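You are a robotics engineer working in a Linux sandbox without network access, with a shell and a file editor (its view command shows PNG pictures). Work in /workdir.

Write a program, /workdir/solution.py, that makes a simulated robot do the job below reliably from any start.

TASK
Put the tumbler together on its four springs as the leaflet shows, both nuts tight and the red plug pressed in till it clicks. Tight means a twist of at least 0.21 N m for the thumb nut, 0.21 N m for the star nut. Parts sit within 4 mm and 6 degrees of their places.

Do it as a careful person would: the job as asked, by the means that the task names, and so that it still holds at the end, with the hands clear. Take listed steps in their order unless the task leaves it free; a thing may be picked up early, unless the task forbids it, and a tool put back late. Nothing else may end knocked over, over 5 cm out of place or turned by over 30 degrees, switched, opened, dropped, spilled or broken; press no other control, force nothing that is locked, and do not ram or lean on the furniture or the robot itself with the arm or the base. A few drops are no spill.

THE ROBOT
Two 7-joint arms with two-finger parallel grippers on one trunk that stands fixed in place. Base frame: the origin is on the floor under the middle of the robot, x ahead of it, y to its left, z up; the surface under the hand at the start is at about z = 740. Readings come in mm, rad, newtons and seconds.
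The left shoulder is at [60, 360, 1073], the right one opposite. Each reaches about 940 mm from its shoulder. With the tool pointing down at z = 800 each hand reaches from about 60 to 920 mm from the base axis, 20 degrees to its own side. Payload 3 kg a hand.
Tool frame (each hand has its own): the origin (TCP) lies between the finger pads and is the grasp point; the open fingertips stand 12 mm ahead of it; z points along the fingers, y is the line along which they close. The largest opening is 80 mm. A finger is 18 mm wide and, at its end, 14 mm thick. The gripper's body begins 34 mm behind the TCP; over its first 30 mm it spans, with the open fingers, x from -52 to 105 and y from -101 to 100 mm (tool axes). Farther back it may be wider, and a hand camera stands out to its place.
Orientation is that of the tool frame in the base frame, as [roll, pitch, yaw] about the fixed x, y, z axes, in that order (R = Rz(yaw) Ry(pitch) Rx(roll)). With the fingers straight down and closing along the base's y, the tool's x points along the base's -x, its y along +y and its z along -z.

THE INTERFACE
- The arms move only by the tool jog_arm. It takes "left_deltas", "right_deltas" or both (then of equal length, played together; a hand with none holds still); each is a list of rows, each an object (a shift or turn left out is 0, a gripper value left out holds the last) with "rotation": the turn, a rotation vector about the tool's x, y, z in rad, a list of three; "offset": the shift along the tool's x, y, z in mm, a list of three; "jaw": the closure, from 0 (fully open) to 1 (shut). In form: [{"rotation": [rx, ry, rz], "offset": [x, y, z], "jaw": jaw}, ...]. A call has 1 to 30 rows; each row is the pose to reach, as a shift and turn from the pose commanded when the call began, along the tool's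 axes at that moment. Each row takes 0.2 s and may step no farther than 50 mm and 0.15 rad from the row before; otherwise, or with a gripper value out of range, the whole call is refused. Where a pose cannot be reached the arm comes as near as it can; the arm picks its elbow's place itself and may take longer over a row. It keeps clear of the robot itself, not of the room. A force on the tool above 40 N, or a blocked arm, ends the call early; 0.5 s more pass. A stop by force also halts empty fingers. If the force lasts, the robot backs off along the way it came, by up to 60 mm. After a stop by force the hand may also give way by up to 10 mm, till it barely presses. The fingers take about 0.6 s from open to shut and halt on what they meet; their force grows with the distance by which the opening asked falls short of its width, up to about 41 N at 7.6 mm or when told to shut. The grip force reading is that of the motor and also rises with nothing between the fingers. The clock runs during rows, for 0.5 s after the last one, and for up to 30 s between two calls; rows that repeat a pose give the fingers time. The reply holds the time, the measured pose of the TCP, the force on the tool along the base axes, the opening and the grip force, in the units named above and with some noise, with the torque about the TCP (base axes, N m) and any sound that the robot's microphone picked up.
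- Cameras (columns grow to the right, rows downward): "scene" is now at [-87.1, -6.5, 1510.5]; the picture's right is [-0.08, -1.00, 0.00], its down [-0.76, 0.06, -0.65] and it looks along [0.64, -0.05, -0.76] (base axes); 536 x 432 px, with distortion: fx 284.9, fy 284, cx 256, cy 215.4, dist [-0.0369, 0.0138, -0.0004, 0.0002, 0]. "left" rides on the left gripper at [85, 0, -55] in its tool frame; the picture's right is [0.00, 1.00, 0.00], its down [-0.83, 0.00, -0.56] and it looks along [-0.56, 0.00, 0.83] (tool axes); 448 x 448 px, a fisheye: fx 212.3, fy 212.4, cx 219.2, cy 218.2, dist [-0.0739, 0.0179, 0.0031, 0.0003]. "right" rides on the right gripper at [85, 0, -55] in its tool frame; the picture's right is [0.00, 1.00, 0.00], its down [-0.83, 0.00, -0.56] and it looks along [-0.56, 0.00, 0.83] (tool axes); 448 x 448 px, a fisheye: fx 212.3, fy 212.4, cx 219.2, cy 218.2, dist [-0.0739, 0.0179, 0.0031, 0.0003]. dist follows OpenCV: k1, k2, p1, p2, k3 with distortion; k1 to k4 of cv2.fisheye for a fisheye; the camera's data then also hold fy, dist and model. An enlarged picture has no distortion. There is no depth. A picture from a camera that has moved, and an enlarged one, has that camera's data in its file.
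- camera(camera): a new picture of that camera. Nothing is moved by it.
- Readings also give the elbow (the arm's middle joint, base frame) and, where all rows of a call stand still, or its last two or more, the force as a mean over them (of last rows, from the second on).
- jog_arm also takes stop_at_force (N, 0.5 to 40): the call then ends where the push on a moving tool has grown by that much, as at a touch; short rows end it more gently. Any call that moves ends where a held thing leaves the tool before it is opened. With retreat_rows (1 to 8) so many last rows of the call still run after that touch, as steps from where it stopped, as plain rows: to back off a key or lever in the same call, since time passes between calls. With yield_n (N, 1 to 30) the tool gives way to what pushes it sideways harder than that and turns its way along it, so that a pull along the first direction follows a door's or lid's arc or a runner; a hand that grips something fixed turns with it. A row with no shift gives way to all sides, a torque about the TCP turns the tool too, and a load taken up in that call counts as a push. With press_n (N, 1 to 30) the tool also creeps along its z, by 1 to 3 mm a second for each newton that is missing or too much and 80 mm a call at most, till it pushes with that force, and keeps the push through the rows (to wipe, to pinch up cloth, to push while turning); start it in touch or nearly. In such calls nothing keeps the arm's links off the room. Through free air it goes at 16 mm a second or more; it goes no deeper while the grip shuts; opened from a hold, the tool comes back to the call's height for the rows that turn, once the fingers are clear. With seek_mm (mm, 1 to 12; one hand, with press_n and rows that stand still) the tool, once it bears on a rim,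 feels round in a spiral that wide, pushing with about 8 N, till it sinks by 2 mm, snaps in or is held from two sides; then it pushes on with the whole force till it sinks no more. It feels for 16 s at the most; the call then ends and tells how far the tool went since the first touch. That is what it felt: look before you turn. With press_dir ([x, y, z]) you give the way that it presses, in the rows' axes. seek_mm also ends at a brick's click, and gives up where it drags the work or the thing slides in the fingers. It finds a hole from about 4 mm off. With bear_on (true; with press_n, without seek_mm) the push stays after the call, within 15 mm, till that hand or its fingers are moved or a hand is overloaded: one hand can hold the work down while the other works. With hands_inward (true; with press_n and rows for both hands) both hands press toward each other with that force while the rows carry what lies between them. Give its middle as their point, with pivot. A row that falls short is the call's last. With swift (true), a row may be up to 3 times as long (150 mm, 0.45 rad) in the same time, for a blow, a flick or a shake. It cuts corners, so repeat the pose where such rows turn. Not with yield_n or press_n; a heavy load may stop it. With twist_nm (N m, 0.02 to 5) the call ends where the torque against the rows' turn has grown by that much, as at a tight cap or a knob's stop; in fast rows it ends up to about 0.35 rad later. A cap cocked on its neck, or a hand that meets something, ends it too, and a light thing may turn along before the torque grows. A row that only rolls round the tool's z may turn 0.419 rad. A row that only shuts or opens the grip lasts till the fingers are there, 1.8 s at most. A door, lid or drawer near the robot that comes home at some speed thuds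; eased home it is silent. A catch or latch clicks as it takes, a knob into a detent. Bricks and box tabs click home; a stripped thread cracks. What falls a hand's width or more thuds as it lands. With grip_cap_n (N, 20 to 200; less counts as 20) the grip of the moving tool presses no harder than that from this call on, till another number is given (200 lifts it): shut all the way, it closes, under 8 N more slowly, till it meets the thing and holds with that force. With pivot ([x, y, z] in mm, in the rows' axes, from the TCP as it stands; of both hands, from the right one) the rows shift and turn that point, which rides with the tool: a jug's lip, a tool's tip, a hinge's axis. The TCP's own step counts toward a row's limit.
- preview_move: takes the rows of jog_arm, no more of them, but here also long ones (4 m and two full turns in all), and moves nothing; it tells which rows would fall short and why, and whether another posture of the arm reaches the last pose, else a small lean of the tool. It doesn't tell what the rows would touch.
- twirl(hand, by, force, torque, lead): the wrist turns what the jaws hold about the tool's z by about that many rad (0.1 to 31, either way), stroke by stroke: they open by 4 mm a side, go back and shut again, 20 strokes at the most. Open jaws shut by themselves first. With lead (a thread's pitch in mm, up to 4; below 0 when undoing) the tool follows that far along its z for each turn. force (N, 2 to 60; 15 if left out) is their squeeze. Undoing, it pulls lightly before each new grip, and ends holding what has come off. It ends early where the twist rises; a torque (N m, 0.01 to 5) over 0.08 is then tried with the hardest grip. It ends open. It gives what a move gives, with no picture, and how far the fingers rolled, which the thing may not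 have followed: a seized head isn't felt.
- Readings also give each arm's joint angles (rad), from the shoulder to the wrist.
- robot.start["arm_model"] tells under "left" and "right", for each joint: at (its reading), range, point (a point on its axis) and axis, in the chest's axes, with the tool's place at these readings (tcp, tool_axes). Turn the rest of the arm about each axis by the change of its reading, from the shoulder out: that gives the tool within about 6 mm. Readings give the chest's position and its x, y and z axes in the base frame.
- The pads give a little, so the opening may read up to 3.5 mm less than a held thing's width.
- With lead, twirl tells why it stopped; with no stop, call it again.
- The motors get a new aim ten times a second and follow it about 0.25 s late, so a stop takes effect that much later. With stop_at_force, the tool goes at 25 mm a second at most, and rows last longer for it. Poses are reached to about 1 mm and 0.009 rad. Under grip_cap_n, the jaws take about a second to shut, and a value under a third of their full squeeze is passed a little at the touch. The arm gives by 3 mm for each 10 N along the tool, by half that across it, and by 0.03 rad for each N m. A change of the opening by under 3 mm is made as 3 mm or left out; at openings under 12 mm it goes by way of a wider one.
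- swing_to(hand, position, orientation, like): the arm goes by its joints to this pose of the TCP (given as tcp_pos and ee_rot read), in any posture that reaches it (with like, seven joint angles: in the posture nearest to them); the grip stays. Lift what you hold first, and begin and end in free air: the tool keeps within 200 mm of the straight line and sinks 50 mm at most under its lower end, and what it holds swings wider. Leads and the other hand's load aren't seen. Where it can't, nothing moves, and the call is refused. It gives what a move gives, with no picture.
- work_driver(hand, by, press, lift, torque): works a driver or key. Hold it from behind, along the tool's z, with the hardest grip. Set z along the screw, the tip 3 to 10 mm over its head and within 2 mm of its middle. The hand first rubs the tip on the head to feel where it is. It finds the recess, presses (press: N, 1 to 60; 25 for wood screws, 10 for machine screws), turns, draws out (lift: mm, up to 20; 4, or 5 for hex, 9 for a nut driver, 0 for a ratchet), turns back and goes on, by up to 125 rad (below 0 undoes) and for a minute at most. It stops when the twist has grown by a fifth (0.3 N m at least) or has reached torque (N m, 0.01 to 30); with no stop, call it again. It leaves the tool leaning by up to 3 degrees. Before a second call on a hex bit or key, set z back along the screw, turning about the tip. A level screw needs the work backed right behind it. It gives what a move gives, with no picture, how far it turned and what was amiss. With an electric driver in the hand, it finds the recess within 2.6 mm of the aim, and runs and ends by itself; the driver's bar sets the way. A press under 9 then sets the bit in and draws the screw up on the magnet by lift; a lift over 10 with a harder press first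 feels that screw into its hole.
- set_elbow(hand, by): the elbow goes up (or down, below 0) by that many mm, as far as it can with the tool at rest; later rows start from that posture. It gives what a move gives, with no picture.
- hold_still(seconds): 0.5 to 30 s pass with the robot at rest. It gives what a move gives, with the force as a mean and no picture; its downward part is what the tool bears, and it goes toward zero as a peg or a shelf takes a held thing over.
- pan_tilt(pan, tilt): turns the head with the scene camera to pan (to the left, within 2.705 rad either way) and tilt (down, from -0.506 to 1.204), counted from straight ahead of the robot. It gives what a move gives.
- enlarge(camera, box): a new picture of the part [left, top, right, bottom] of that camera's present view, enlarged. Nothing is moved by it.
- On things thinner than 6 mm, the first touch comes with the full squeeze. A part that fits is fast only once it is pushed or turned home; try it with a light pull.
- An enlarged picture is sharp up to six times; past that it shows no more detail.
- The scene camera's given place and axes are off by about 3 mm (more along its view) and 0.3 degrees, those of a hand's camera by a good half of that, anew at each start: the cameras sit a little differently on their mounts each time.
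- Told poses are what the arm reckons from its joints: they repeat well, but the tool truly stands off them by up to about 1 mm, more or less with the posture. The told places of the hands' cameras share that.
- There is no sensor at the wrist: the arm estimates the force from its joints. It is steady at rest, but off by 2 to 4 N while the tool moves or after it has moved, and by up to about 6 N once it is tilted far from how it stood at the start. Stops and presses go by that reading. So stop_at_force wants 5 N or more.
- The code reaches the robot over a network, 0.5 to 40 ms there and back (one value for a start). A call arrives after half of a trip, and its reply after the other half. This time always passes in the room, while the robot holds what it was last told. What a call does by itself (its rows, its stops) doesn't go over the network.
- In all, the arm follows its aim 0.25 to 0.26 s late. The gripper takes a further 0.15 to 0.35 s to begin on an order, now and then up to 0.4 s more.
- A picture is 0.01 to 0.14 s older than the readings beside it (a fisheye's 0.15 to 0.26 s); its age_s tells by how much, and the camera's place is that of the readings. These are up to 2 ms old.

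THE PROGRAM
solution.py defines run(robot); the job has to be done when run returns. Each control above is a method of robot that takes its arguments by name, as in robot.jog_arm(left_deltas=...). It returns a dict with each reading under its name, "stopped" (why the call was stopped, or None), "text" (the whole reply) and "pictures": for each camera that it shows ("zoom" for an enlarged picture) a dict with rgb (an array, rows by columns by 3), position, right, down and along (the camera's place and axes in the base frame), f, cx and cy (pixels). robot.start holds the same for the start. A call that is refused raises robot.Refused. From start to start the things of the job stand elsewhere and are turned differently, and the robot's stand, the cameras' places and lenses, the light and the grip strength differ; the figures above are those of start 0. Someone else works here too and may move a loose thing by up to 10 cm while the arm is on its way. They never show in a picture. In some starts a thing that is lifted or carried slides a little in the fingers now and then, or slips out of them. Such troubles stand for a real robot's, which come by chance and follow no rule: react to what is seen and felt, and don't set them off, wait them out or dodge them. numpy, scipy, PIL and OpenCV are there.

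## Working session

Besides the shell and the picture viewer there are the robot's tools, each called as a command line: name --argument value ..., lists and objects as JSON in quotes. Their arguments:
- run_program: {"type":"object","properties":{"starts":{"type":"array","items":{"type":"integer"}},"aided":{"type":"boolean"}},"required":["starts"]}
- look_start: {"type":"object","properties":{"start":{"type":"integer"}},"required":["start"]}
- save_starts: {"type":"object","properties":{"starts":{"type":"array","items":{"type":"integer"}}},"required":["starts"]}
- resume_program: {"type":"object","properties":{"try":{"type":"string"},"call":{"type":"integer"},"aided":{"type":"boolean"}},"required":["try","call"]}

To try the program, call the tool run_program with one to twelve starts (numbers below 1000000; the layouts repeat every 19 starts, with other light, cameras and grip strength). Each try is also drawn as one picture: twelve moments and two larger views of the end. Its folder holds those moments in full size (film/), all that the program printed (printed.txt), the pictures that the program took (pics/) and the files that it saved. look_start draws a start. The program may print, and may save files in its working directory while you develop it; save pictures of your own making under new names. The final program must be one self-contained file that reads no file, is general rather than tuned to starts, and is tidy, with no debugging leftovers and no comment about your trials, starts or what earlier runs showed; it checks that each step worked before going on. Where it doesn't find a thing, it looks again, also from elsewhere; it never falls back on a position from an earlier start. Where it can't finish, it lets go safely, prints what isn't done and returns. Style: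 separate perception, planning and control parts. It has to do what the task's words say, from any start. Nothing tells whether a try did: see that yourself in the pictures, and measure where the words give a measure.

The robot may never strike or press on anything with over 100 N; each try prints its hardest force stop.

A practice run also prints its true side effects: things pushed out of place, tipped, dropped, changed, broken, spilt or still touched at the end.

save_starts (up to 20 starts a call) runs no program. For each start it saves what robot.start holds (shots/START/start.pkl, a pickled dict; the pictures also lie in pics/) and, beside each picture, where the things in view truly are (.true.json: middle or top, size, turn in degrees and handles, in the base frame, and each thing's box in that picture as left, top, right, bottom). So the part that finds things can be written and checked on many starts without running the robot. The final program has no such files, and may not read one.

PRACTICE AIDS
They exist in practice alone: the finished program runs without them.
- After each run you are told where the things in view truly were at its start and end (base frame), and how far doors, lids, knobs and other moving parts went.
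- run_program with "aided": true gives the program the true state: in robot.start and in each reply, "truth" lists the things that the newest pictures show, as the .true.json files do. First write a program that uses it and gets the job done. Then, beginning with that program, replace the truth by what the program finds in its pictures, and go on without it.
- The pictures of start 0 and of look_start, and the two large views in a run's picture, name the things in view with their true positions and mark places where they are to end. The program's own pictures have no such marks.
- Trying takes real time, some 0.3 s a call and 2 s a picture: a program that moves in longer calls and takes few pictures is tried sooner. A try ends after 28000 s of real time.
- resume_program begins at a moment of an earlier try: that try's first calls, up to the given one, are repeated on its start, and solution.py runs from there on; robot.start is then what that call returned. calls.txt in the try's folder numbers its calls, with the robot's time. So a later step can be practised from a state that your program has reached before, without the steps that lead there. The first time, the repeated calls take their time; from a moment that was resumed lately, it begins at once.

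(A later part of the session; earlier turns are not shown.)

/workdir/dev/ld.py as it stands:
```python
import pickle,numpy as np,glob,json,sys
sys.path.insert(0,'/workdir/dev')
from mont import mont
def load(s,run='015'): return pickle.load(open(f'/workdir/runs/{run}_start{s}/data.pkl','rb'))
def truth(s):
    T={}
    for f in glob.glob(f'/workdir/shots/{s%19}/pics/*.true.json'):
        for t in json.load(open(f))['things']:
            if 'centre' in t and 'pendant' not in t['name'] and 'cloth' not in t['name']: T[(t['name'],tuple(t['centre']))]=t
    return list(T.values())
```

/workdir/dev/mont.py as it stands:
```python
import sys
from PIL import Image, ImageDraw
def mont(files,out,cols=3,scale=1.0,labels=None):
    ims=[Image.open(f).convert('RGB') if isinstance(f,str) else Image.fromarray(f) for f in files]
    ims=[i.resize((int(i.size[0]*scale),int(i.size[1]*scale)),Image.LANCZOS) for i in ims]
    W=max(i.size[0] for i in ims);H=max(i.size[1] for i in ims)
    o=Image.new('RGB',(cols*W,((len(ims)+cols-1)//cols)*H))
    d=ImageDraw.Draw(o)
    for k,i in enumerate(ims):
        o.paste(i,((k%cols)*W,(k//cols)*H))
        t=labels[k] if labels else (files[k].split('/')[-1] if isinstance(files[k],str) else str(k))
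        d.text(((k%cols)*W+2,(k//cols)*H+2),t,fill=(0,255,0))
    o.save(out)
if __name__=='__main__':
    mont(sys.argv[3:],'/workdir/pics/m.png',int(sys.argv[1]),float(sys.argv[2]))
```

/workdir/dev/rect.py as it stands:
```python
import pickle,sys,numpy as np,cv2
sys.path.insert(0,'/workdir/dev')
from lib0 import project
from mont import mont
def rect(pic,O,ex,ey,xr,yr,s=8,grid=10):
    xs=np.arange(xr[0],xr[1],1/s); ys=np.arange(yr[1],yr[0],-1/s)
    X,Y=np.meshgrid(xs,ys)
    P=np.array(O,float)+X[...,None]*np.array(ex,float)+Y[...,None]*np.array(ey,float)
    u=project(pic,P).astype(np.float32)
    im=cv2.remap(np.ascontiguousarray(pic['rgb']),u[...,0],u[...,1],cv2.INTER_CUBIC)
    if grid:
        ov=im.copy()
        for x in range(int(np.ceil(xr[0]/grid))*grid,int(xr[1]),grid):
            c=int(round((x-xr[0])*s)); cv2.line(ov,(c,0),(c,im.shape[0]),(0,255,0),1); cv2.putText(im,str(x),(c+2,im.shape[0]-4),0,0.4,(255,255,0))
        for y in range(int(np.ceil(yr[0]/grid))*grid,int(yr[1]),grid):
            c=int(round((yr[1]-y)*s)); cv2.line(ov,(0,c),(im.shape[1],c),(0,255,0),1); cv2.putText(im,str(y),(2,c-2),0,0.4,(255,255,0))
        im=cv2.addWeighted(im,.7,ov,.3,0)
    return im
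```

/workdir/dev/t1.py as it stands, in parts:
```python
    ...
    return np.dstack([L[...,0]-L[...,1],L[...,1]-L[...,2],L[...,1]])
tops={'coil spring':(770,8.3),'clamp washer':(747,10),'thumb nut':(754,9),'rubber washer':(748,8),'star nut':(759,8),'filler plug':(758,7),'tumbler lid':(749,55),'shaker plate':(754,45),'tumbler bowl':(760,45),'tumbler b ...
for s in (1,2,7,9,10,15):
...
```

View /workdir/pics/m.png

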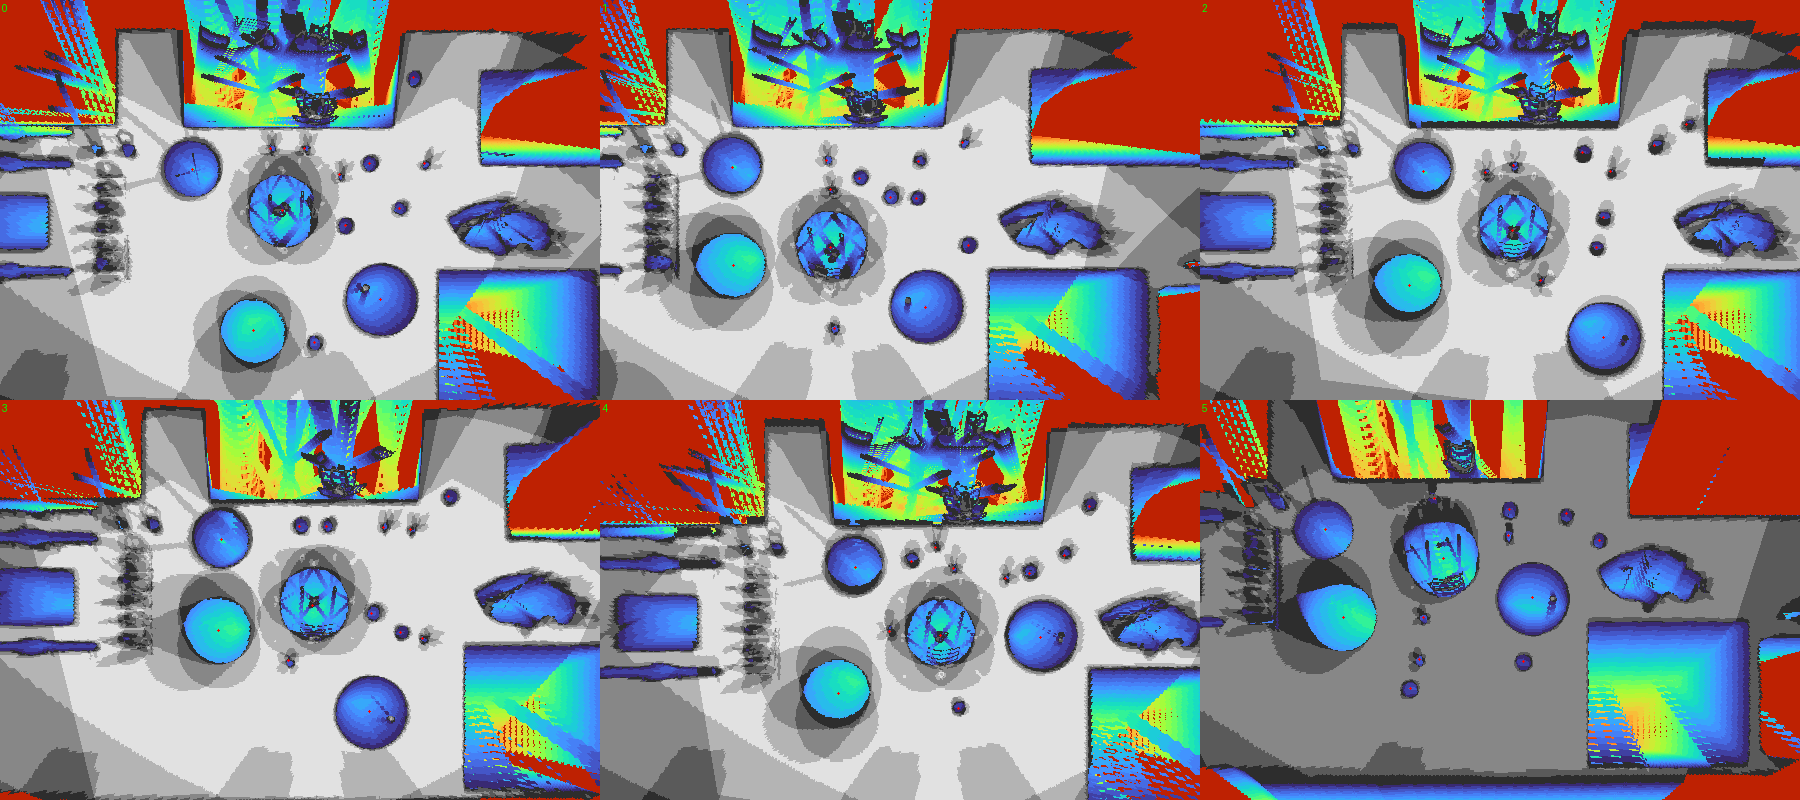

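View /workdir/pics/m1.png

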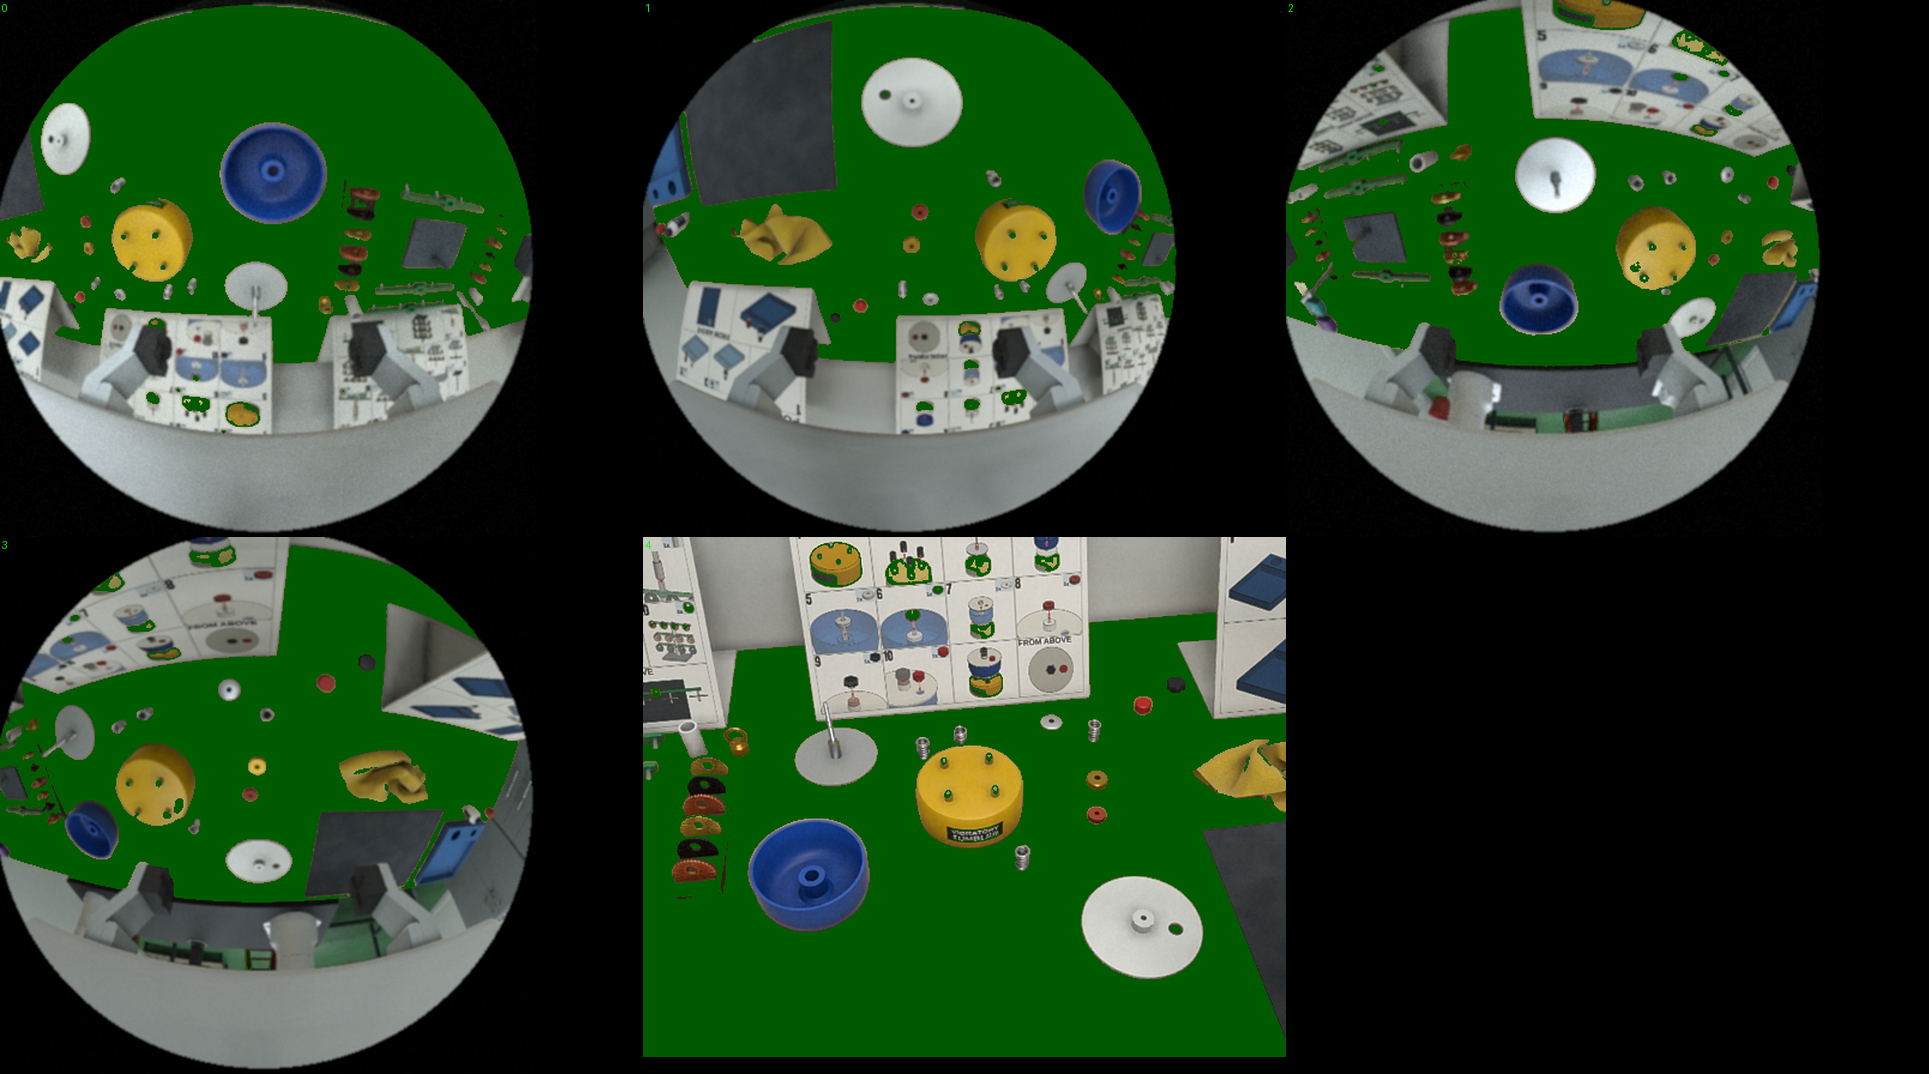

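```bash
cd /workdir; cat > dev/fit0.py <<'E'
import numpy as np, cv2, itertools
from scipy.spatial.transform import Rotation as Rot
from lib0 import project
class View:
    def __init__(s,pic,mount=np.zeros(6)):
        s.pic=pic; s.rgb=pic['rgb']; s.told=np.array(pic['position'],float),np.array([pic['right'],pic['down'],pic['along']],float); s.maps={}; s.set(mount)
    def set(s,m):
        o,A=s.told
        s.origin=o+np.asarray(m[:3])@A; s.axes=Rot.from_rotvec(m[3:]).as_matrix().T@A
    def project(s,P):
        return project({**s.pic,'position':s.origin,'right':s.axes[0],'down':s.axes[1],'along':s.axes[2]},P)
    def scale(s,P):
        P=np.asarray(P,float); return np.linalg.norm(s.project(P+s.axes[0])-s.project(P))
    def edges(s,sig):
        sig=round(sig,1)
        if sig not in s.maps:
            im=s.rgb.astype(np.float32); im=cv2.GaussianBlur(im/im.mean(),(0,0),sig)
            k=sig*2.5/2
            gx=cv2.Sobel(im,-1,1,0,ksize=1)*k; gy=cv2.Sobel(im,-1,0,1,ksize=1)*k
            s.maps[sig]=np.dstack([(gx*gx-gy*gy).mean(2),2*(gx*gy).mean(2)])
        return s.maps[sig]
    def support(s,P,Tn,sig):
        u=s.project(P); t=s.project(P+0.1*Tn)-u
        from scipy.ndimage import map_coordinates as mc
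        m=s.edges(sig); c=[u[...,1],u[...,0]]
        A=mc(m[...,0],c,order=1); B=mc(m[...,1],c,order=1)
        g=np.sqrt(np.maximum(0,(A*(t[...,1]**2-t[...,0]**2)-2*B*t[...,0]*t[...,1])/((t*t).sum(-1)+1e-12)))
        return g/(g+0.12)
def ring(r,z,c=(0,0),n=48,a0=0,a1=2*np.pi):
    a=a0+(np.arange(n)+.5)/n*(a1-a0)
    return np.c_[c[0]+r*np.cos(a),c[1]+r*np.sin(a),np.full(n,z)],np.c_[-np.sin(a),np.cos(a),0*a]
def cat(*e): return np.vstack([x[0] for x in e]),np.vstack([x[1] for x in e])
def climb(f,x,step,tol=0.02):
    x=np.array(x,float); step=np.array(step,float); k=1.; best=f(x)
    from scipy.optimize import minimize
    r=minimize(lambda y:-f(x+y*step),np.zeros(len(x)),method='Powell',options=dict(xtol=1e-2,ftol=1e-6))
    return x+r.x*step,-r.fun
E
cat > dev/t3.py <<'E'
import sys; sys.path.insert(0,'dev')
from ld import *
from fit0 import *
from scipy.optimize import minimize
np.set_printoptions(precision=2,suppress=True,linewidth=200)
def basemodel(r=69.,z=59.5):
    return cat(ring(r,z,n=60),*[ring(3.5,73,(42*np.cos(a),42*np.sin(a)),16) for a in np.pi/4+np.arange(4)*np.pi/2])
def pegs(): return cat(*[ring(3.5,73,(42*np.cos(a),42*np.sin(a)),16) for a in np.pi/4+np.arange(4)*np.pi/2])
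def hand(x):
    return min(('left','right'),key=lambda h:np.linalg.norm(x['pic']['position']-x['last'][h+'_tcp_pos']))
def nominal(x):
    h=hand(x); p=dict(x['pic']); A=np.array([p['right'],p['down'],p['along']])
    Rt=A.T@np.array([[0,1,0],[-.8272,0,-.562],[-.562,0,.8272]])
    d=p['position']-(np.array(x['last'][h+'_tcp_pos'])+Rt@[85,0,-55]); return d
if __name__=='__main__':
  for s in (1,7,9,10,15):
    D=load(s); B=[t for t in truth(s) if t['name']=='tumbler base'][0]
    for h in('left','right'):
        X=[x for x in D if x['tag']=='cal' and hand(x)==h]
        V=[View(x['pic']) for x in X]; P0,T0=pegs()
        def sc(v,q,sig):
            R=Rot.from_euler('z',q[3]).as_matrix(); return v.support(P0@R.T+q[:3],T0@R.T,sig).mean()
        E=[]
        for v in V:
            q=np.array([*B['centre'][:2],740,np.radians(B['yaw'])])
            g=[q+[a,b,0,0] for a in np.arange(-4,4.1,.7) for b in np.arange(-4,4.1,.7)]
            q=max(g,key=lambda q:sc(v,q,2))
            for sig in(2,1.):
                q,b=climb(lambda q:sc(v,q,sig),q,[.3,.3,.3,.005])
            E.append(q)
        E=np.array(E)
        # E_i = C - A_i^T m
        M=np.vstack([np.c_[np.eye(3)[:,:2],-v.axes.T] for v in V]); y=(E[:,:3]-[0,0,740]).ravel()
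        sol=np.linalg.lstsq(M,y,rcond=None)[0]; res=(y-M@sol).reshape(-1,3)
        d=np.mean([nominal(x) for x in X],0)
        print(s,h,'C-truth',sol[:2]-B['centre'][:2],'d',d,'tcpframe',sol[:2]-B['centre'][:2]-d[:2],'m',sol[2:],'res',abs(res).max(0),'yaw',np.degrees(E[:,3])-B['yaw'],round(b,2))
E
python3 dev/t3.py
```

```text
1 left C-truth [0.34 0.89] d [0.4  0.08 0.18] tcpframe [-0.06  0.81] m [ 0.94 -0.64 -0.79] res [0.14 0.19 0.31] yaw [0.17 0.16 0.17 0.18] 0.82
1 right C-truth [-0.75  0.78] d [-0.6   0.31 -0.21] tcpframe [-0.15  0.47] m [ 1.12  0.96 -1.59] res [0.2  0.09 0.15] yaw [0.39 0.41 0.46 0.34] 0.83
7 left C-truth [-0.35  0.23] d [-0.42  0.21  0.15] tcpframe [0.07 0.03] m [0.2  0.11 0.19] res [0.06 0.1  0.28] yaw [-0.49 -0.56 -0.57 -0.49] 0.82
7 right C-truth [ 0.84 -0.17] d [ 0.7  -0.62 -0.24] tcpframe [0.13 0.45] m [ 0.38 -0.35 -2.73] res [0.12 0.18 0.22] yaw [-0.64 -0.63 -0.58 -0.6 ] 0.85
9 left C-truth [ 0.1  -0.01] d [ 0.2  -0.16  0.24] tcpframe [-0.1   0.16] m [ 1.45 -0.1   1.25] res [0.12 0.17 0.23] yaw [-0.24 -0.26 -0.24 -0.26] 0.8
9 right C-truth [-0.69  0.63] d [-0.64  0.42 -0.18] tcpframe [-0.04  0.21] m [ 0.1  -0.88 -0.66] res [0.07 0.13 0.38] yaw [-0.14 -0.13 -0.13 -0.11] 0.82
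10 left C-truth [ 0.78 -0.42] d [0.62 0.2  0.17] tcpframe [ 0.16 -0.62] m [-0.74  0.76  4.6 ] res [0.11 0.11 0.29] yaw [ 0.07 -0.01 -0.11 -0.08] 0.82
10 right C-truth [-0.37  0.03] d [-0.83  0.18 -0.15] tcpframe [ 0.46 -0.15] m [-0.29 -0.26 -1.53] res [0.08 0.08 0.29] yaw [0.05 0.18 0.24 0.15] 0.83
15 left C-truth [1.08 0.08] d [ 0.16 -0.49  0.1 ] tcpframe [0.92 0.58] m [1.4  0.56 0.3 ] res [0.25 0.22 0.49] yaw [0.57 0.59 0.52 0.48] 0.8
15 right C-truth [-0.02  0.95] d [-0.5   0.53 -0.15] tcpframe [0.48 0.42] m [-1.02 -0.43  0.5 ] res [0.24 0.2  0.28] yaw [0.19 0.23 0.25 0.16] 0.81
```

```bash
cd /workdir; cat > dev/t4.py <<'E'
import sys; sys.path.insert(0,'dev')
from ld import *
from fit0 import *
from t3 import pegs,hand,nominal
np.set_printoptions(precision=2,suppress=True,linewidth=200)
def tv(x,m=np.zeros(6)):
    p=dict(x['pic']); p['position']=p['position']-nominal(x); return View(p,m)
def calib(s,h,D):
    B=[t for t in truth(s) if t['name']=='tumbler base'][0]
    X=[x for x in D if x['tag']=='cal' and hand(x)==h]
    V=[tv(x) for x in X]; P0,T0=pegs()
    def sc(v,q,sig):
        R=Rot.from_euler('z',q[3]).as_matrix(); return v.support(P0@R.T+q[:3],T0@R.T,sig).mean()
    E=[]
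    for v in V:
        q=np.array([*B['centre'][:2],740,np.radians(B['yaw'])])
        q=max([q+[a,b,0,0] for a in np.arange(-4,4.1,.7) for b in np.arange(-4,4.1,.7)],key=lambda q:sc(v,q,2))
        for sig in(2,1.): q,b=climb(lambda q:sc(v,q,sig),q,[.3,.3,.3,.005])
        E.append(q)
    E=np.array(E); M=np.vstack([np.c_[np.eye(3)[:,:2],-v.axes.T] for v in V]); y=(E[:,:3]-[0,0,740]).ravel()
    sol=np.linalg.lstsq(M,y,rcond=None)[0]
    return np.r_[sol[2:],0,0,0],sol[:2]
M0={'coil spring':[(9.8,30),(7,30)],'clamp washer':[(4.5,9),(16,4.5)],'thumb nut':[(4,14),(14.5,13.5)],'rubber washer':[(12,8),(3.6,8)],'filler plug':[(12,17.5)],'tumbler lid':[(70.5,9),(3.5,23)],'shaker plate':[(58,14)],'tumbler bowl':[(68.5,60),(8.5,35),(16,35)],'star nut':[(15,18.5)]}
if __name__=='__main__':
  S={}
  for s in (1,7,9,10,15):
    D=load(s); m={h:calib(s,h,D) for h in('left','right')}
    for h in m: S.setdefault('tumbler base',[]).append(([tv(x,m[h][0]) for x in D if x['tag']=='cal' and hand(x)==h],np.r_[m[h][1],740]))
    for a,b in zip(D,D[1:]):
        n=a['tag'][3:]
        if a['tag'][:3]=='hi:' and n in M0:
            h=hand(a); V=[tv(a,m[h][0]),tv(b,m[h][0])]; c=np.r_[np.round(a['last'][h+'_tcp_pos'][:2]),740]
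            c=np.r_[min([t['centre'][:2] for t in truth(s)],key=lambda t:np.hypot(*(t-c[:2]))),740]
            P,T=cat(*[ring(*e) for e in M0[n]]); q=np.zeros(2)
            for sig in(5,3,1.5): q,sc=climb(lambda q:np.mean([v.support(P+c+[*q,0],T,sig).mean() for v in V]),q,[.2,.2])
            print(s,h,n,q,round(sc,2)); S.setdefault(n,[]).append((V,c+[*q,0]))
  pickle.dump({n:[([ (v.pic,v.origin,v.axes) for v in V],c) for V,c in L] for n,L in S.items()},open('/tmp/S.pkl','wb'))
E
python3 dev/t4.py | sort -k3,4 | awk '{$1=$1};1' | paste - - ; cat > dev/t5.py <<'E'
import sys; sys.path.insert(0,'dev')
from ld import *
from fit0 import *
S=pickle.load(open('/tmp/S.pkl','rb'))
def mk(t):
    v=View(t[0]); v.origin,v.axes=t[1],t[2]; return v
out=[]
for n,(R,Z) in {'coil spring':((0,20),(-2,34)),'clamp washer':((0,20),(-2,22)),'thumb nut':((0,20),(-2,22)),'rubber washer':((0,20),(-2,22)),'filler plug':((0,20),(-2,22)),'star nut':((0,20),(-2,22)),'tumbler lid':((0,20),(5,29)),'tumbler lid ':((55,75),(-2,22)),'shaker plate':((45,65),(-2,22)),'shaker plate ':((0,20),(90,114)),'tumbler bowl':((55,75),(42,66)),'tumbler bowl ':((0,20),(18,42)),'tumbler base':((55,75),(42,66))}.items():
    rs=np.arange(R[0]+.05,R[1],.1); zs=np.arange(Z[1],Z[0],-.1); acc=np.zeros((len(zs),len(rs),3)); k=0
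    for V,c in S[n.strip()][:3]:
        for t in V[:2]:
            v=mk(t); az=np.arctan2(*(v.origin-c)[1::-1])
            for ch,(a0,a1) in enumerate([(-.9,.9),(np.pi-.9,np.pi+.9),(0,2*np.pi)]):
                P,T=ring(1,0,n=12 if ch<2 else 20,a0=az+a0,a1=az+a1)
                PP=P[None,None]*rs[None,:,None,None]+np.array([0,0,1.])*zs[:,None,None,None]+c
                acc[...,ch]+=v.support(PP,T,1.2).mean(-1)
            k+=1
    acc/=k; im=np.ascontiguousarray((np.clip(acc[...,2:]*1.25,0,1)**2*255).astype(np.uint8).repeat(3,2)); im=cv2.resize(im,None,fx=1.5,fy=1.5)
    from scipy.ndimage import maximum_filter
    a=acc[...,2]; pk=np.argwhere((a==maximum_filter(a,9))&(a>0.36)); pk=sorted(pk,key=lambda p:-a[tuple(p)])[:7]
    print(n,[f"r{rs[j]:.1f} z{zs[i]:.1f} {a[i,j]:.2f} n{acc[i,j,0]:.2f} f{acc[i,j,1]:.2f}" for i,j in pk])
    out.append(im)
mont(out,'pics/m.png',7,0.9)
E
python3 dev/t5.py
```

```text
1 right clamp washer [ 1.37 -0.03] 0.68	7 right clamp washer [0.71 0.47] 0.66
9 right clamp washer [ 0.05 -0.23] 0.68	1 right coil spring [-1.08 -0.11] 0.61
1 right coil spring [-1.42 0.61] 0.62	10 left coil spring [-2.5 0.11] 0.61
10 right coil spring [-0.92 0.04] 0.63	15 left coil spring [-0.67 0.39] 0.63
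15 right coil spring [-0.22 0.37] 0.61	15 right coil spring [-0.91 -0.55] 0.56
7 left coil spring [-0.36 -0.09] 0.6	7 right coil spring [-0.74 0.95] 0.51
7 right coil spring [-1.56 0.49] 0.65	9 left coil spring [-2.33 0.1 ] 0.59
9 right coil spring [-0.84 0.39] 0.67	9 right coil spring [-0.87 0.32] 0.58
9 right coil spring [-1.28 0.25] 0.61	1 right filler plug [-1.46 0.14] 0.54
10 right filler plug [-0.72 -0.57] 0.57	7 right filler plug [-1.27 0.43] 0.58
10 right rubber washer [0.14 0.11] 0.69	15 right rubber washer [-0.07 -0.68] 0.68
7 right rubber washer [ 0.3 -0.11] 0.69	9 right rubber washer [-0.02 0.34] 0.69
1 left shaker plate [0.02 0.88] 0.82	15 left shaker plate [ 0.89 -0.36] 0.83
7 left shaker plate [ 0.27 -0.05] 0.81	9 left shaker plate [-0.02 0.02] 0.8
1 right star nut [-1.1 0.35] 0.33	15 right star nut [-1.49 0.01] 0.36
7 right star nut [-1.85 0.14] 0.34	1 right thumb nut [ 0.38 -0.04] 0.62
15 right thumb nut [0.56 0.32] 0.63	7 right thumb nut [0.22 0.35] 0.64
9 right thumb nut [0.55 0.13] 0.62	1 left tumbler bowl [0.53 0.56] 0.79
10 left tumbler bowl [ 0.87 -0.76] 0.82	15 left tumbler bowl [ 1.46 -0.57] 0.81
7 left tumbler bowl [0.16 0.37] 0.81	9 left tumbler bowl [-0.03 -0.37] 0.79
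1 right tumbler lid [ 0.13 -0.02] 0.84	10 right tumbler lid [-0.46 -0.5 ] 0.85
15 right tumbler lid [-0.01 -0.11] 0.86	7 right tumbler lid [0.58 0.37] 0.85
9 right tumbler lid [-0.48 0.29] 0.84	
coil spring ['r7.3 z27.9 0.61 n0.68 f0.71', 'r9.2 z30.7 0.61 n0.64 f0.57', 'r6.8 z24.9 0.61 n0.74 f0.69', 'r7.1 z29.7 0.61 n0.54 f0.66', 'r6.2 z27.9 0.61 n0.63 f0.72', 'r5.7 z24.7 0.61 n0.70 f0.72', 'r6.0 z25.3 0.61 n0.70 f0.71']
clamp washer ['r4.6 z8.1 0.86 n0.88 f0.84', 'r16.2 z6.0 0.81 n0.84 f0.81', 'r3.3 z3.3 0.44 n0.37 f0.43', 'r3.2 z4.6 0.43 n0.66 f0.22', 'r3.9 z1.7 0.38 n0.12 f0.62', 'r2.9 z11.6 0.38 n0.31 f0.69']
thumb nut ['r4.4 z13.8 0.79 n0.78 f0.78', 'r14.3 z13.9 0.58 n0.42 f0.64', 'r15.0 z12.7 0.53 n0.52 f0.62']
rubber washer ['r3.6 z8.3 0.76 n0.79 f0.72', 'r12.0 z7.7 0.59 n0.62 f0.58', 'r13.3 z4.0 0.39 n0.54 f0.35', 'r12.8 z9.6 0.38 n0.60 f0.27', 'r12.4 z1.7 0.37 n0.61 f0.04']
filler plug ['r12.3 z17.7 0.56 n0.46 f0.56', 'r10.5 z20.1 0.37 n0.15 f0.51', 'r10.3 z20.9 0.36 n0.15 f0.52']
star nut ['r15.8 z16.8 0.37 n0.23 f0.39']
tumbler lid ['r3.4 z23.4 0.86 n0.88 f0.84', 'r12.8 z22.5 0.67 n0.61 f0.73', 'r15.7 z15.0 0.48 n0.44 f0.66', 'r14.0 z26.8 0.46 n0.58 f0.47', 'r0.2 z15.3 0.44 n0.78 f0.70', 'r17.2 z19.5 0.42 n0.43 f0.47']
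tumbler lid  ['r71.0 z9.5 0.84 n0.85 f0.83']
shaker plate ['r58.1 z14.2 0.82 n0.82 f0.78']
shaker plate  ['r3.0 z111.0 0.46 n0.15 f0.57', 'r1.4 z103.9 0.43 n0.04 f0.39', 'r1.8 z112.1 0.41 n0.35 f0.58', 'r0.4 z107.7 0.38 n0.30 f0.47', 'r0.4 z106.1 0.37 n0.23 f0.34']
tumbler bowl ['r68.2 z59.8 0.78 n0.73 f0.81', 'r64.6 z59.8 0.77 n0.81 f0.73', 'r64.7 z63.8 0.67 n0.78 f0.78']
tumbler bowl  ['r8.7 z34.8 0.82 n0.86 f0.79', 'r16.2 z34.7 0.75 n0.79 f0.73', 'r5.4 z24.4 0.48 n0.76 f0.27', 'r13.0 z24.3 0.46 n0.71 f0.64', 'r11.7 z42.0 0.39 n0.71 f0.51']
tumbler base ['r67.0 z58.2 0.62 n0.62 f0.65', 'r70.0 z53.7 0.58 n0.52 f0.57']
```

```bash
cd /workdir; python3 - <<'E'
import sys; sys.path.insert(0,'dev')
from ld import *
from rect import rect
from scipy.spatial.transform import Rotation as Rot
ims=[]
for f,zr in [('004_start0/spring_side',(-32,4)),('005_start0/clamp_washer_side',(-22,14)),('005_start0/thumb_nut_side',(-22,14)),('005_start0/rubber_washer_side',(-22,14)),('005_start0/filler_plug_side',(-22,14)),('005_start0/star_nut_side',(-26,10)),('004_start0/rod_side',(-22,14))]:
    d=pickle.load(open(f'runs/{f}.pkl','rb')); l=d['last']
    h=max(('left','right'),key=lambda h:np.linalg.norm(d['pic']['position']-l[h+'_tcp_pos']))
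    p=np.array(l[h+'_tcp_pos']); v=d['pic']['position']-p; print(f,h,p,v.round(1),l[h+'_finger_gap'])
    ex=np.cross([0,0,1],v); ex/=np.linalg.norm(ex)
    ims.append(rect(d['pic'],p,ex,np.array([0,0,1.]),(-20,20),zr,11,5))
S=pickle.load(open('/tmp/S.pkl','rb'))
for V,c in S['star nut'][:1]:
    pic,o,A=V[0]; pic=dict(pic,position=o,right=A[0],down=A[1],along=A[2])
    ims.append(rect(pic,np.array([634,-248,759.]),np.array([1.,0,0]),np.array([0,1.,0]),(-20,20),(-18,18),11,5))
mont(ims,'pics/m.png',4,1)
E
```

```text
004_start0/spring_side left [ 560.    59.6 1079.7] [  -0.7 -228.7  -20.8] 18.2
005_start0/clamp_washer_side right [ 560.3 -100.2 1050.2] [-1.00e-01  2.00e+02 -1.48e+01] 28.8
005_start0/thumb_nut_side right [ 560.2 -100.  1050.1] [ -0.4 200.1 -14.6] 0.0
005_start0/rubber_washer_side right [ 559.9  -99.4 1049.8] [  0.  198.9 -14.3] 19.8
005_start0/filler_plug_side right [ 560.1  -99.1 1049.9] [ -0.3 198.6 -14.5] 23.4
005_start0/star_nut_side right [ 559.7 -101.  1051.4] [  0.7 202.2 -16. ] 0.0
004_start0/rod_side left [ 560.    60.2 1079.7] [  -0.9 -229.6  -20.6] 5.4
```

View /workdir/pics/m.png

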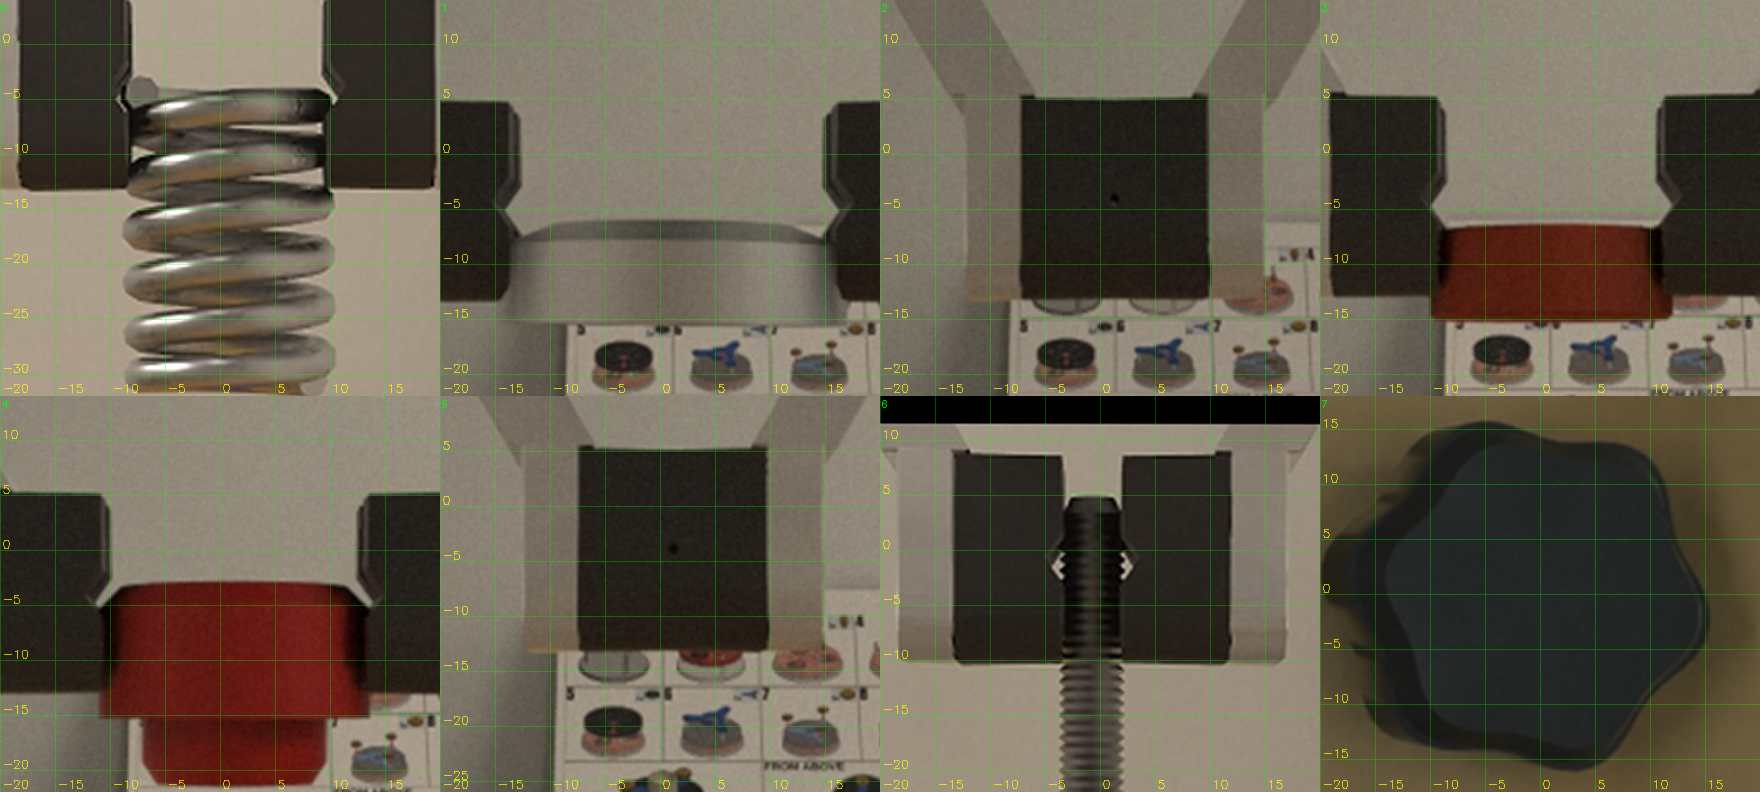

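```bash
cd /workdir; cat dev/e7.py dev/e8.py dev/e10.py; cut -c1-330 runs/009_start0/printed.txt | head -30; echo; cut -c1-250 runs/010_start0/printed.txt | head -60
```

```text
def run(robot):
    b=Bot(robot)
    C=np.array([539,-16.]); h='right'
    b.grip(h,38)
    b.move(h,[*b.cmd[h][0][:2],900])
    for i in range(4):
        r=b.call('twirl',hand=h,by=16,force=15,torque=0.3); b.sync(h); b.show(h,'twirl')
        print({k:v for k,v in r.items() if k not in('text','truth','pictures') and not k.startswith(('left_','right_','chest','head'))})
        b.zoom('left',[*C,900],40)
        tell(b,h)
def run(robot):
    b=Bot(robot); h='right'
    def log(tag):
        r=b.last; print(tag,r['clock'],'yaw %.1f'%np.degrees(r[h+'_ee_rot'][2]),'Tz',r[h+'_torque'][2],'F',r[h+'_force'],r[h+'_finger_gap'],extra(r),yaws(b,h))
    for a in (0.05,0.05,-0.05,-0.05,-0.05,0.05):
        roll(b,h,a); log('free')
    b.grip(h,0,grip_cap_n=200)
    for i in range(22):
        roll(b,h,0.035); log('turn')
    b.grip(h,40); log('open')
def run(robot):
    b=Bot(robot); h='right'
    C=np.array([539,-16.])
    def log(tag):
        r=b.last; print(tag,r['clock'],r[h+'_tcp_pos'],'q7',r[h+'_joint angles'][6],'Tz',r[h+'_torque'][2],'F',r[h+'_force'],r[h+'_finger_gap'],extra(r),'dt %.1f'%b.dt,yaws(b,h))
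    roll(b,h,1.1,n=4,hold=0,twist_nm=0.2); log('first')
    for i in range(5):
        b.grip(h,41)
        roll(b,h,-5.236,n=13,hold=0); log('back')
        b.grip(h,0,grip_cap_n=20)
        roll(b,h,5.236,n=13,hold=0,twist_nm=0.2); log('stroke')
        if b.last['stopped']: break
    b.zoom('left',[*C,930],38)
    b.grip(h,41)
    roll(b,h,-4,n=10,hold=0); log('back')
    for i in range(3):
        r=b.call('twirl',hand=h,by=16,force=15,torque=0.3); b.sync(h); log('twirl')
        if r['stopped']: break
    b.zoom('left',[*C,930],38)
    b.move(h,[*C,1000])
    b.move(h,[405,-178,1000],down(0),jaw=0.5)
    P=TT(b,'filler plug',h)[0]['centre']
    b.move(h,[P[0],P[1],800])
    fine(b,h,[P[0],P[1],760])
    b.grip(h,0,grip_cap_n=200)
    b.move(h,[P[0],P[1],970])
    t=TT(b,'tumbler lid','left')[0]; a=np.radians(t['yaw'])
    H=np.array(t['centre'][:2])+40*np.array([np.cos(a),np.sin(a)])
    b.move(h,[*H,970],down(a+np.pi))
    b.zoom(h,[*H,899],60,'hole')
    fine(b,h,[*H,923])
    b.zoom(h,[*H,905],50)
    b.move(h,[*H,905],step=2,stop_at_force=6)
    b.zoom('left',[*C,900],60)
#1 grip right t=192.7 p=[539.  -15.5 904.3] err=[0. 0. 0.] [-0.001 -0.    -0.   ] F=[-0.1, -0.5, 1.4] T=[0.11, -0.04, 0.11] gap=38.4 gf=0.0  dt=2.1
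#2 move right t=193.4 p=[539.1 -15.6 900.4] err=[ 0.1 -0.1  0.4] [0. 0. 0.] F=[-0.5, -0.1, 1.6] T=[-0.12, -0.08, 0.01] gap=38.4 gf=0.1  dt=0.6
#3 twirl right t=257.4 p=[538.5 -15.8 898.7] err=[0. 0. 0.] [0. 0. 0.] F=[0.7, -0.5, 0.2] T=[0.07, 0.25, 0.13] gap=45.4 gf=0.1 fingers rolled: 16.005 | strokes: 6 dt=139.4
{'stopped': None, 'clock': 257.4, 'fingers rolled': 16.005, 'strokes': 6}
   T tumbler base [539.0, -16.0, 776.0] -107.0 0 [740.0, 813.0]
   T coil spring [576.0, 3.0, 815.0] 158.0 0 [800.0, 830.0]
   T coil spring [519.0, 22.0, 815.0] 125.0 0 [800.0, 830.0]
   T shaker plate [539.0, -16.0, 877.0] -109.0 0 [821.0, 933.0]
   T tumbler bowl [539.0, -16.0, 865.0] -90.0 0 [835.0, 895.0]
   T clamp washer [540.0, -16.0, 874.0] -70.0 0 [870.0, 879.0]
   T thumb nut [539.0, -16.0, 890.0] -154.0 0 [883.0, 897.0]
#8 twirl right t=322.9 p=[538.9 -15.8 898.7] err=[0. 0. 0.] [0. 0. 0.] F=[0.6, -0.6, 0.3] T=[0.03, -0.04, 0.01] gap=45.4 gf=0.1 fingers rolled: 16.005 | strokes: 6 dt=179.3
{'stopped': None, 'clock': 322.9, 'fingers rolled': 16.005, 'strokes': 6}
   T tumbler base [539.0, -16.0, 776.0] -107.0 0 [740.0, 813.0]
   T coil spring [576.0, 3.0, 815.0] 158.0 0 [800.0, 830.0]
   T coil spring [519.0, 22.0, 815.0] 125.0 0 [800.0, 830.0]
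   T shaker plate [539.0, -16.0, 877.0] -109.0 0 [821.0, 933.0]
   T tumbler bowl [539.0, -16.0, 865.0] -91.0 0 [835.0, 895.0]
   T clamp washer [539.0, -16.0, 874.0] -70.0 0 [870.0, 879.0]
   T thumb nut [539.0, -16.0, 887.0] 13.0 0 [880.0, 894.0]
#12 twirl right t=373.4 p=[538.7 -16.  899.2] err=[0. 0. 0.] [0. 0. 0.] F=[0.8, -1.8, -0.3] T=[0.21, -0.02, 0.05] gap=45.4 gf=0.0 fingers rolled: 8.273 | strokes: 5 | stopped: the twist at the wrist rose to the torque asked for dt=117.2
{'stopped': 'the twist at the wrist rose to the torque asked for', 'clock': 373.4, 'fingers rolled': 8.273, 'strokes': 5}
   T tumbler base [539.0, -16.0, 776.0] -107.0 0 [740.0, 813.0]
   T coil spring [576.0, 3.0, 815.0] 158.0 0 [800.0, 830.0]
   T coil spring [519.0, 21.0, 815.0] 124.0 0 [800.0, 830.0]
   T shaker plate [539.0, -16.0, 877.0] -109.0 0 [821.0, 933.0]
   T tumbler bowl [539.0, -16.0, 865.0] -91.0 0 [835.0, 895.0]
   T clamp washer [539.0, -16.0, 874.0] -70.0 0 [870.0, 879.0]
   T thumb nut [539.0, -16.0, 886.0] 23.0 0 [879.0, 893.0]
#16 twirl right t=403.9 p=[538.7 -15.9 899.1] err=[0. 0. 0.] [0. 0. 0.] F=[0.9, -0.5, 0.1] T=[-0.07, 0.07, 0.05] gap=43.2 gf=0.0 fingers rolled: 3.054 | strokes: 4 | stopped: the twist at the wrist rose to the torque asked for dt=54.7

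free 375.6 yaw -96.1 Tz -0.01 F [0.3, -0.4, -0.8] 45.4  base:-107/0/776 plate:-109/0/877 bowl:-91/0/865 clamp:-70/0/874 thumb:23/0/886
free 376.8 yaw -98.8 Tz -0.07 F [0.4, -1.0, -0.2] 45.4  base:-107/0/776 plate:-109/0/877 bowl:-91/0/865 clamp:-70/0/874 thumb:23/0/886
free 377.9 yaw -96.2 Tz -0.09 F [0.4, -0.9, 0.6] 45.4  base:-107/0/776 plate:-109/0/877 bowl:-91/0/865 clamp:-70/0/874 thumb:23/0/886
free 379.1 yaw -93.5 Tz -0.01 F [-0.2, -0.4, 0.9] 45.4  base:-107/0/776 plate:-109/0/877 bowl:-91/0/865 clamp:-70/0/874 thumb:23/0/886
free 380.2 yaw -90.6 Tz 0.1 F [0.2, 0.0, 0.2] 45.4  base:-107/0/776 plate:-109/0/877 bowl:-91/0/865 clamp:-70/0/874 thumb:23/0/886
free 381.4 yaw -93.4 Tz -0.01 F [0.8, -0.1, 0.5] 45.4  base:-107/0/776 plate:-109/0/877 bowl:-91/0/865 clamp:-70/0/874 thumb:23/0/886
#13 grip right t=383.0 p=[538.7 -15.7 899.2] err=[0.2 0.  0. ] [0.    0.    0.007] F=[1.0, -0.2, 0.5] T=[-0.18, 0.06, 0.11] gap=27.2 gf=41.1  dt=3.1
turn 384.1 yaw -94.6 Tz 0.25 F [1.1, -1.3, 0.6] 27.2  base:-107/0/776 plate:-110/0/877 bowl:-92/0/865 clamp:-71/0/875 thumb:22/0/886
turn 385.3 yaw -96.7 Tz 0.3 F [0.6, -1.0, 1.9] 27.2  base:-107/0/776 plate:-110/0/877 bowl:-92/0/865 clamp:-72/0/875 thumb:20/0/886
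turn 386.4 yaw -98.6 Tz 0.39 F [0.5, -1.3, 1.3] 27.2  base:-107/0/776 plate:-111/0/878 bowl:-92/0/866 clamp:-72/0/875 thumb:18/0/887
turn 387.6 yaw -100.6 Tz 0.49 F [-0.1, -1.6, 3.5] 27.2  base:-107/0/776 plate:-111/0/878 bowl:-93/0/866 clamp:-72/0/875 thumb:16/0/887
turn 388.8 yaw -102.4 Tz 0.52 F [0.7, -1.4, 3.3] 27.2  base:-107/0/776 plate:-111/0/878 bowl:-93/0/866 clamp:-73/0/876 thumb:14/0/887
turn 389.9 yaw -104.4 Tz 0.55 F [0.0, 0.1, 3.5] 27.2  base:-107/0/776 plate:-112/0/879 bowl:-94/0/867 clamp:-74/0/876 thumb:12/0/888
turn 391.1 yaw -106.4 Tz 0.56 F [-0.7, -0.4, 3.5] 27.2  base:-107/0/776 plate:-113/0/879 bowl:-95/0/867 clamp:-75/0/877 thumb:10/0/888
turn 392.2 yaw -108.4 Tz 0.34 F [-0.4, -0.7, 5.1] 27.2  base:-107/0/776 plate:-115/0/880 bowl:-97/0/868 clamp:-76/0/877 thumb:8/0/889
turn 393.3 yaw -110.6 Tz 0.36 F [-0.9, -0.8, 7.3] 27.2  base:-107/0/776 plate:-117/0/881 bowl:-99/0/869 clamp:-78/0/878 thumb:6/0/889
turn 394.5 yaw -112.8 Tz 0.26 F [-0.7, -1.7, 7.8] 27.2  base:-107/0/776 plate:-119/0/881 bowl:-101/0/869 clamp:-80/0/879 thumb:4/0/890
turn 395.6 yaw -114.8 Tz 0.37 F [-0.9, -3.2, 8.8] 27.2  base:-107/0/776 plate:-121/0/882 bowl:-102/0/870 clamp:-82/0/879 thumb:1/0/890
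turn 397.0 yaw -116.9 Tz 0.36 F [-0.1, -1.9, 10.4] 27.2  base:-107/0/776 plate:-122/0/882 bowl:-104/0/870 clamp:-84/0/879 thumb:-1/0/891
turn 398.1 yaw -118.8 Tz 0.32 F [-0.8, -2.0, 9.1] 27.2  base:-107/0/776 plate:-124/0/882 bowl:-106/0/870 clamp:-85/0/880 thumb:-2/0/891
turn 399.3 yaw -120.8 Tz 0.38 F [0.3, -1.6, 9.5] 27.2  base:-107/0/776 plate:-126/0/882 bowl:-108/0/870 clamp:-87/0/880 thumb:-4/0/891
turn 400.4 yaw -122.9 Tz 0.25 F [-0.4, -1.5, 9.8] 27.2  base:-107/0/776 plate:-128/0/883 bowl:-110/0/871 clamp:-89/0/880 thumb:-6/0/891
turn 401.6 yaw -124.9 Tz 0.33 F [-1.2, -2.6, 9.9] 27.2  base:-107/0/776 plate:-129/0/883 bowl:-111/0/871 clamp:-91/0/880 thumb:-8/0/892
turn 402.7 yaw -126.6 Tz 0.38 F [-0.3, -0.8, 11.4] 27.2  base:-107/0/776 plate:-131/0/883 bowl:-113/0/871 clamp:-92/0/880 thumb:-10/0/892
turn 403.9 yaw -129.1 Tz 0.16 F [-0.4, -0.8, 12.2] 27.2  base:-107/0/776 plate:-133/0/883 bowl:-115/0/871 clamp:-95/0/880 thumb:-13/0/892
turn 405.0 yaw -131.2 Tz 0.11 F [1.6, 0.7, 11.5] 27.2  base:-107/0/776 plate:-135/0/883 bowl:-117/0/871 clamp:-97/0/881 thumb:-15/0/892
turn 406.2 yaw -133.1 Tz 0.14 F [1.7, -0.7, 10.7] 27.2  base:-107/0/776 plate:-138/0/883 bowl:-119/0/871 clamp:-99/0/881 thumb:-17/0/892
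turn 407.3 yaw -135.0 Tz 0.13 F [2.6, -0.4, 10.7] 27.2  base:-107/0/776 plate:-140/0/883 bowl:-122/0/871 clamp:-101/0/881 thumb:-19/0/892
turn 408.5 yaw -137.4 Tz 0.06 F [0.2, -0.3, 10.5] 27.2  base:-107/0/776 plate:-142/0/883 bowl:-124/0/871 clamp:-104/0/881 thumb:-22/0/892
#58 grip right t=410.0 p=[540.2 -15.3 905.4] err=[ 0.  -0.1  0.2] [0.002 0.001 0.   ] F=[-0.1, -0.7, 0.8] T=[0.13, 0.16, 0.03] gap=40.0 gf=0.0  dt=3.2
open 410.0 yaw -137.4 Tz 0.03 F [-0.1, -0.7, 0.8] 40.0  base:-107/0/776 plate:-143/0/884 bowl:-125/0/872 clamp:-105/0/881 thumb:-23/0/893
```

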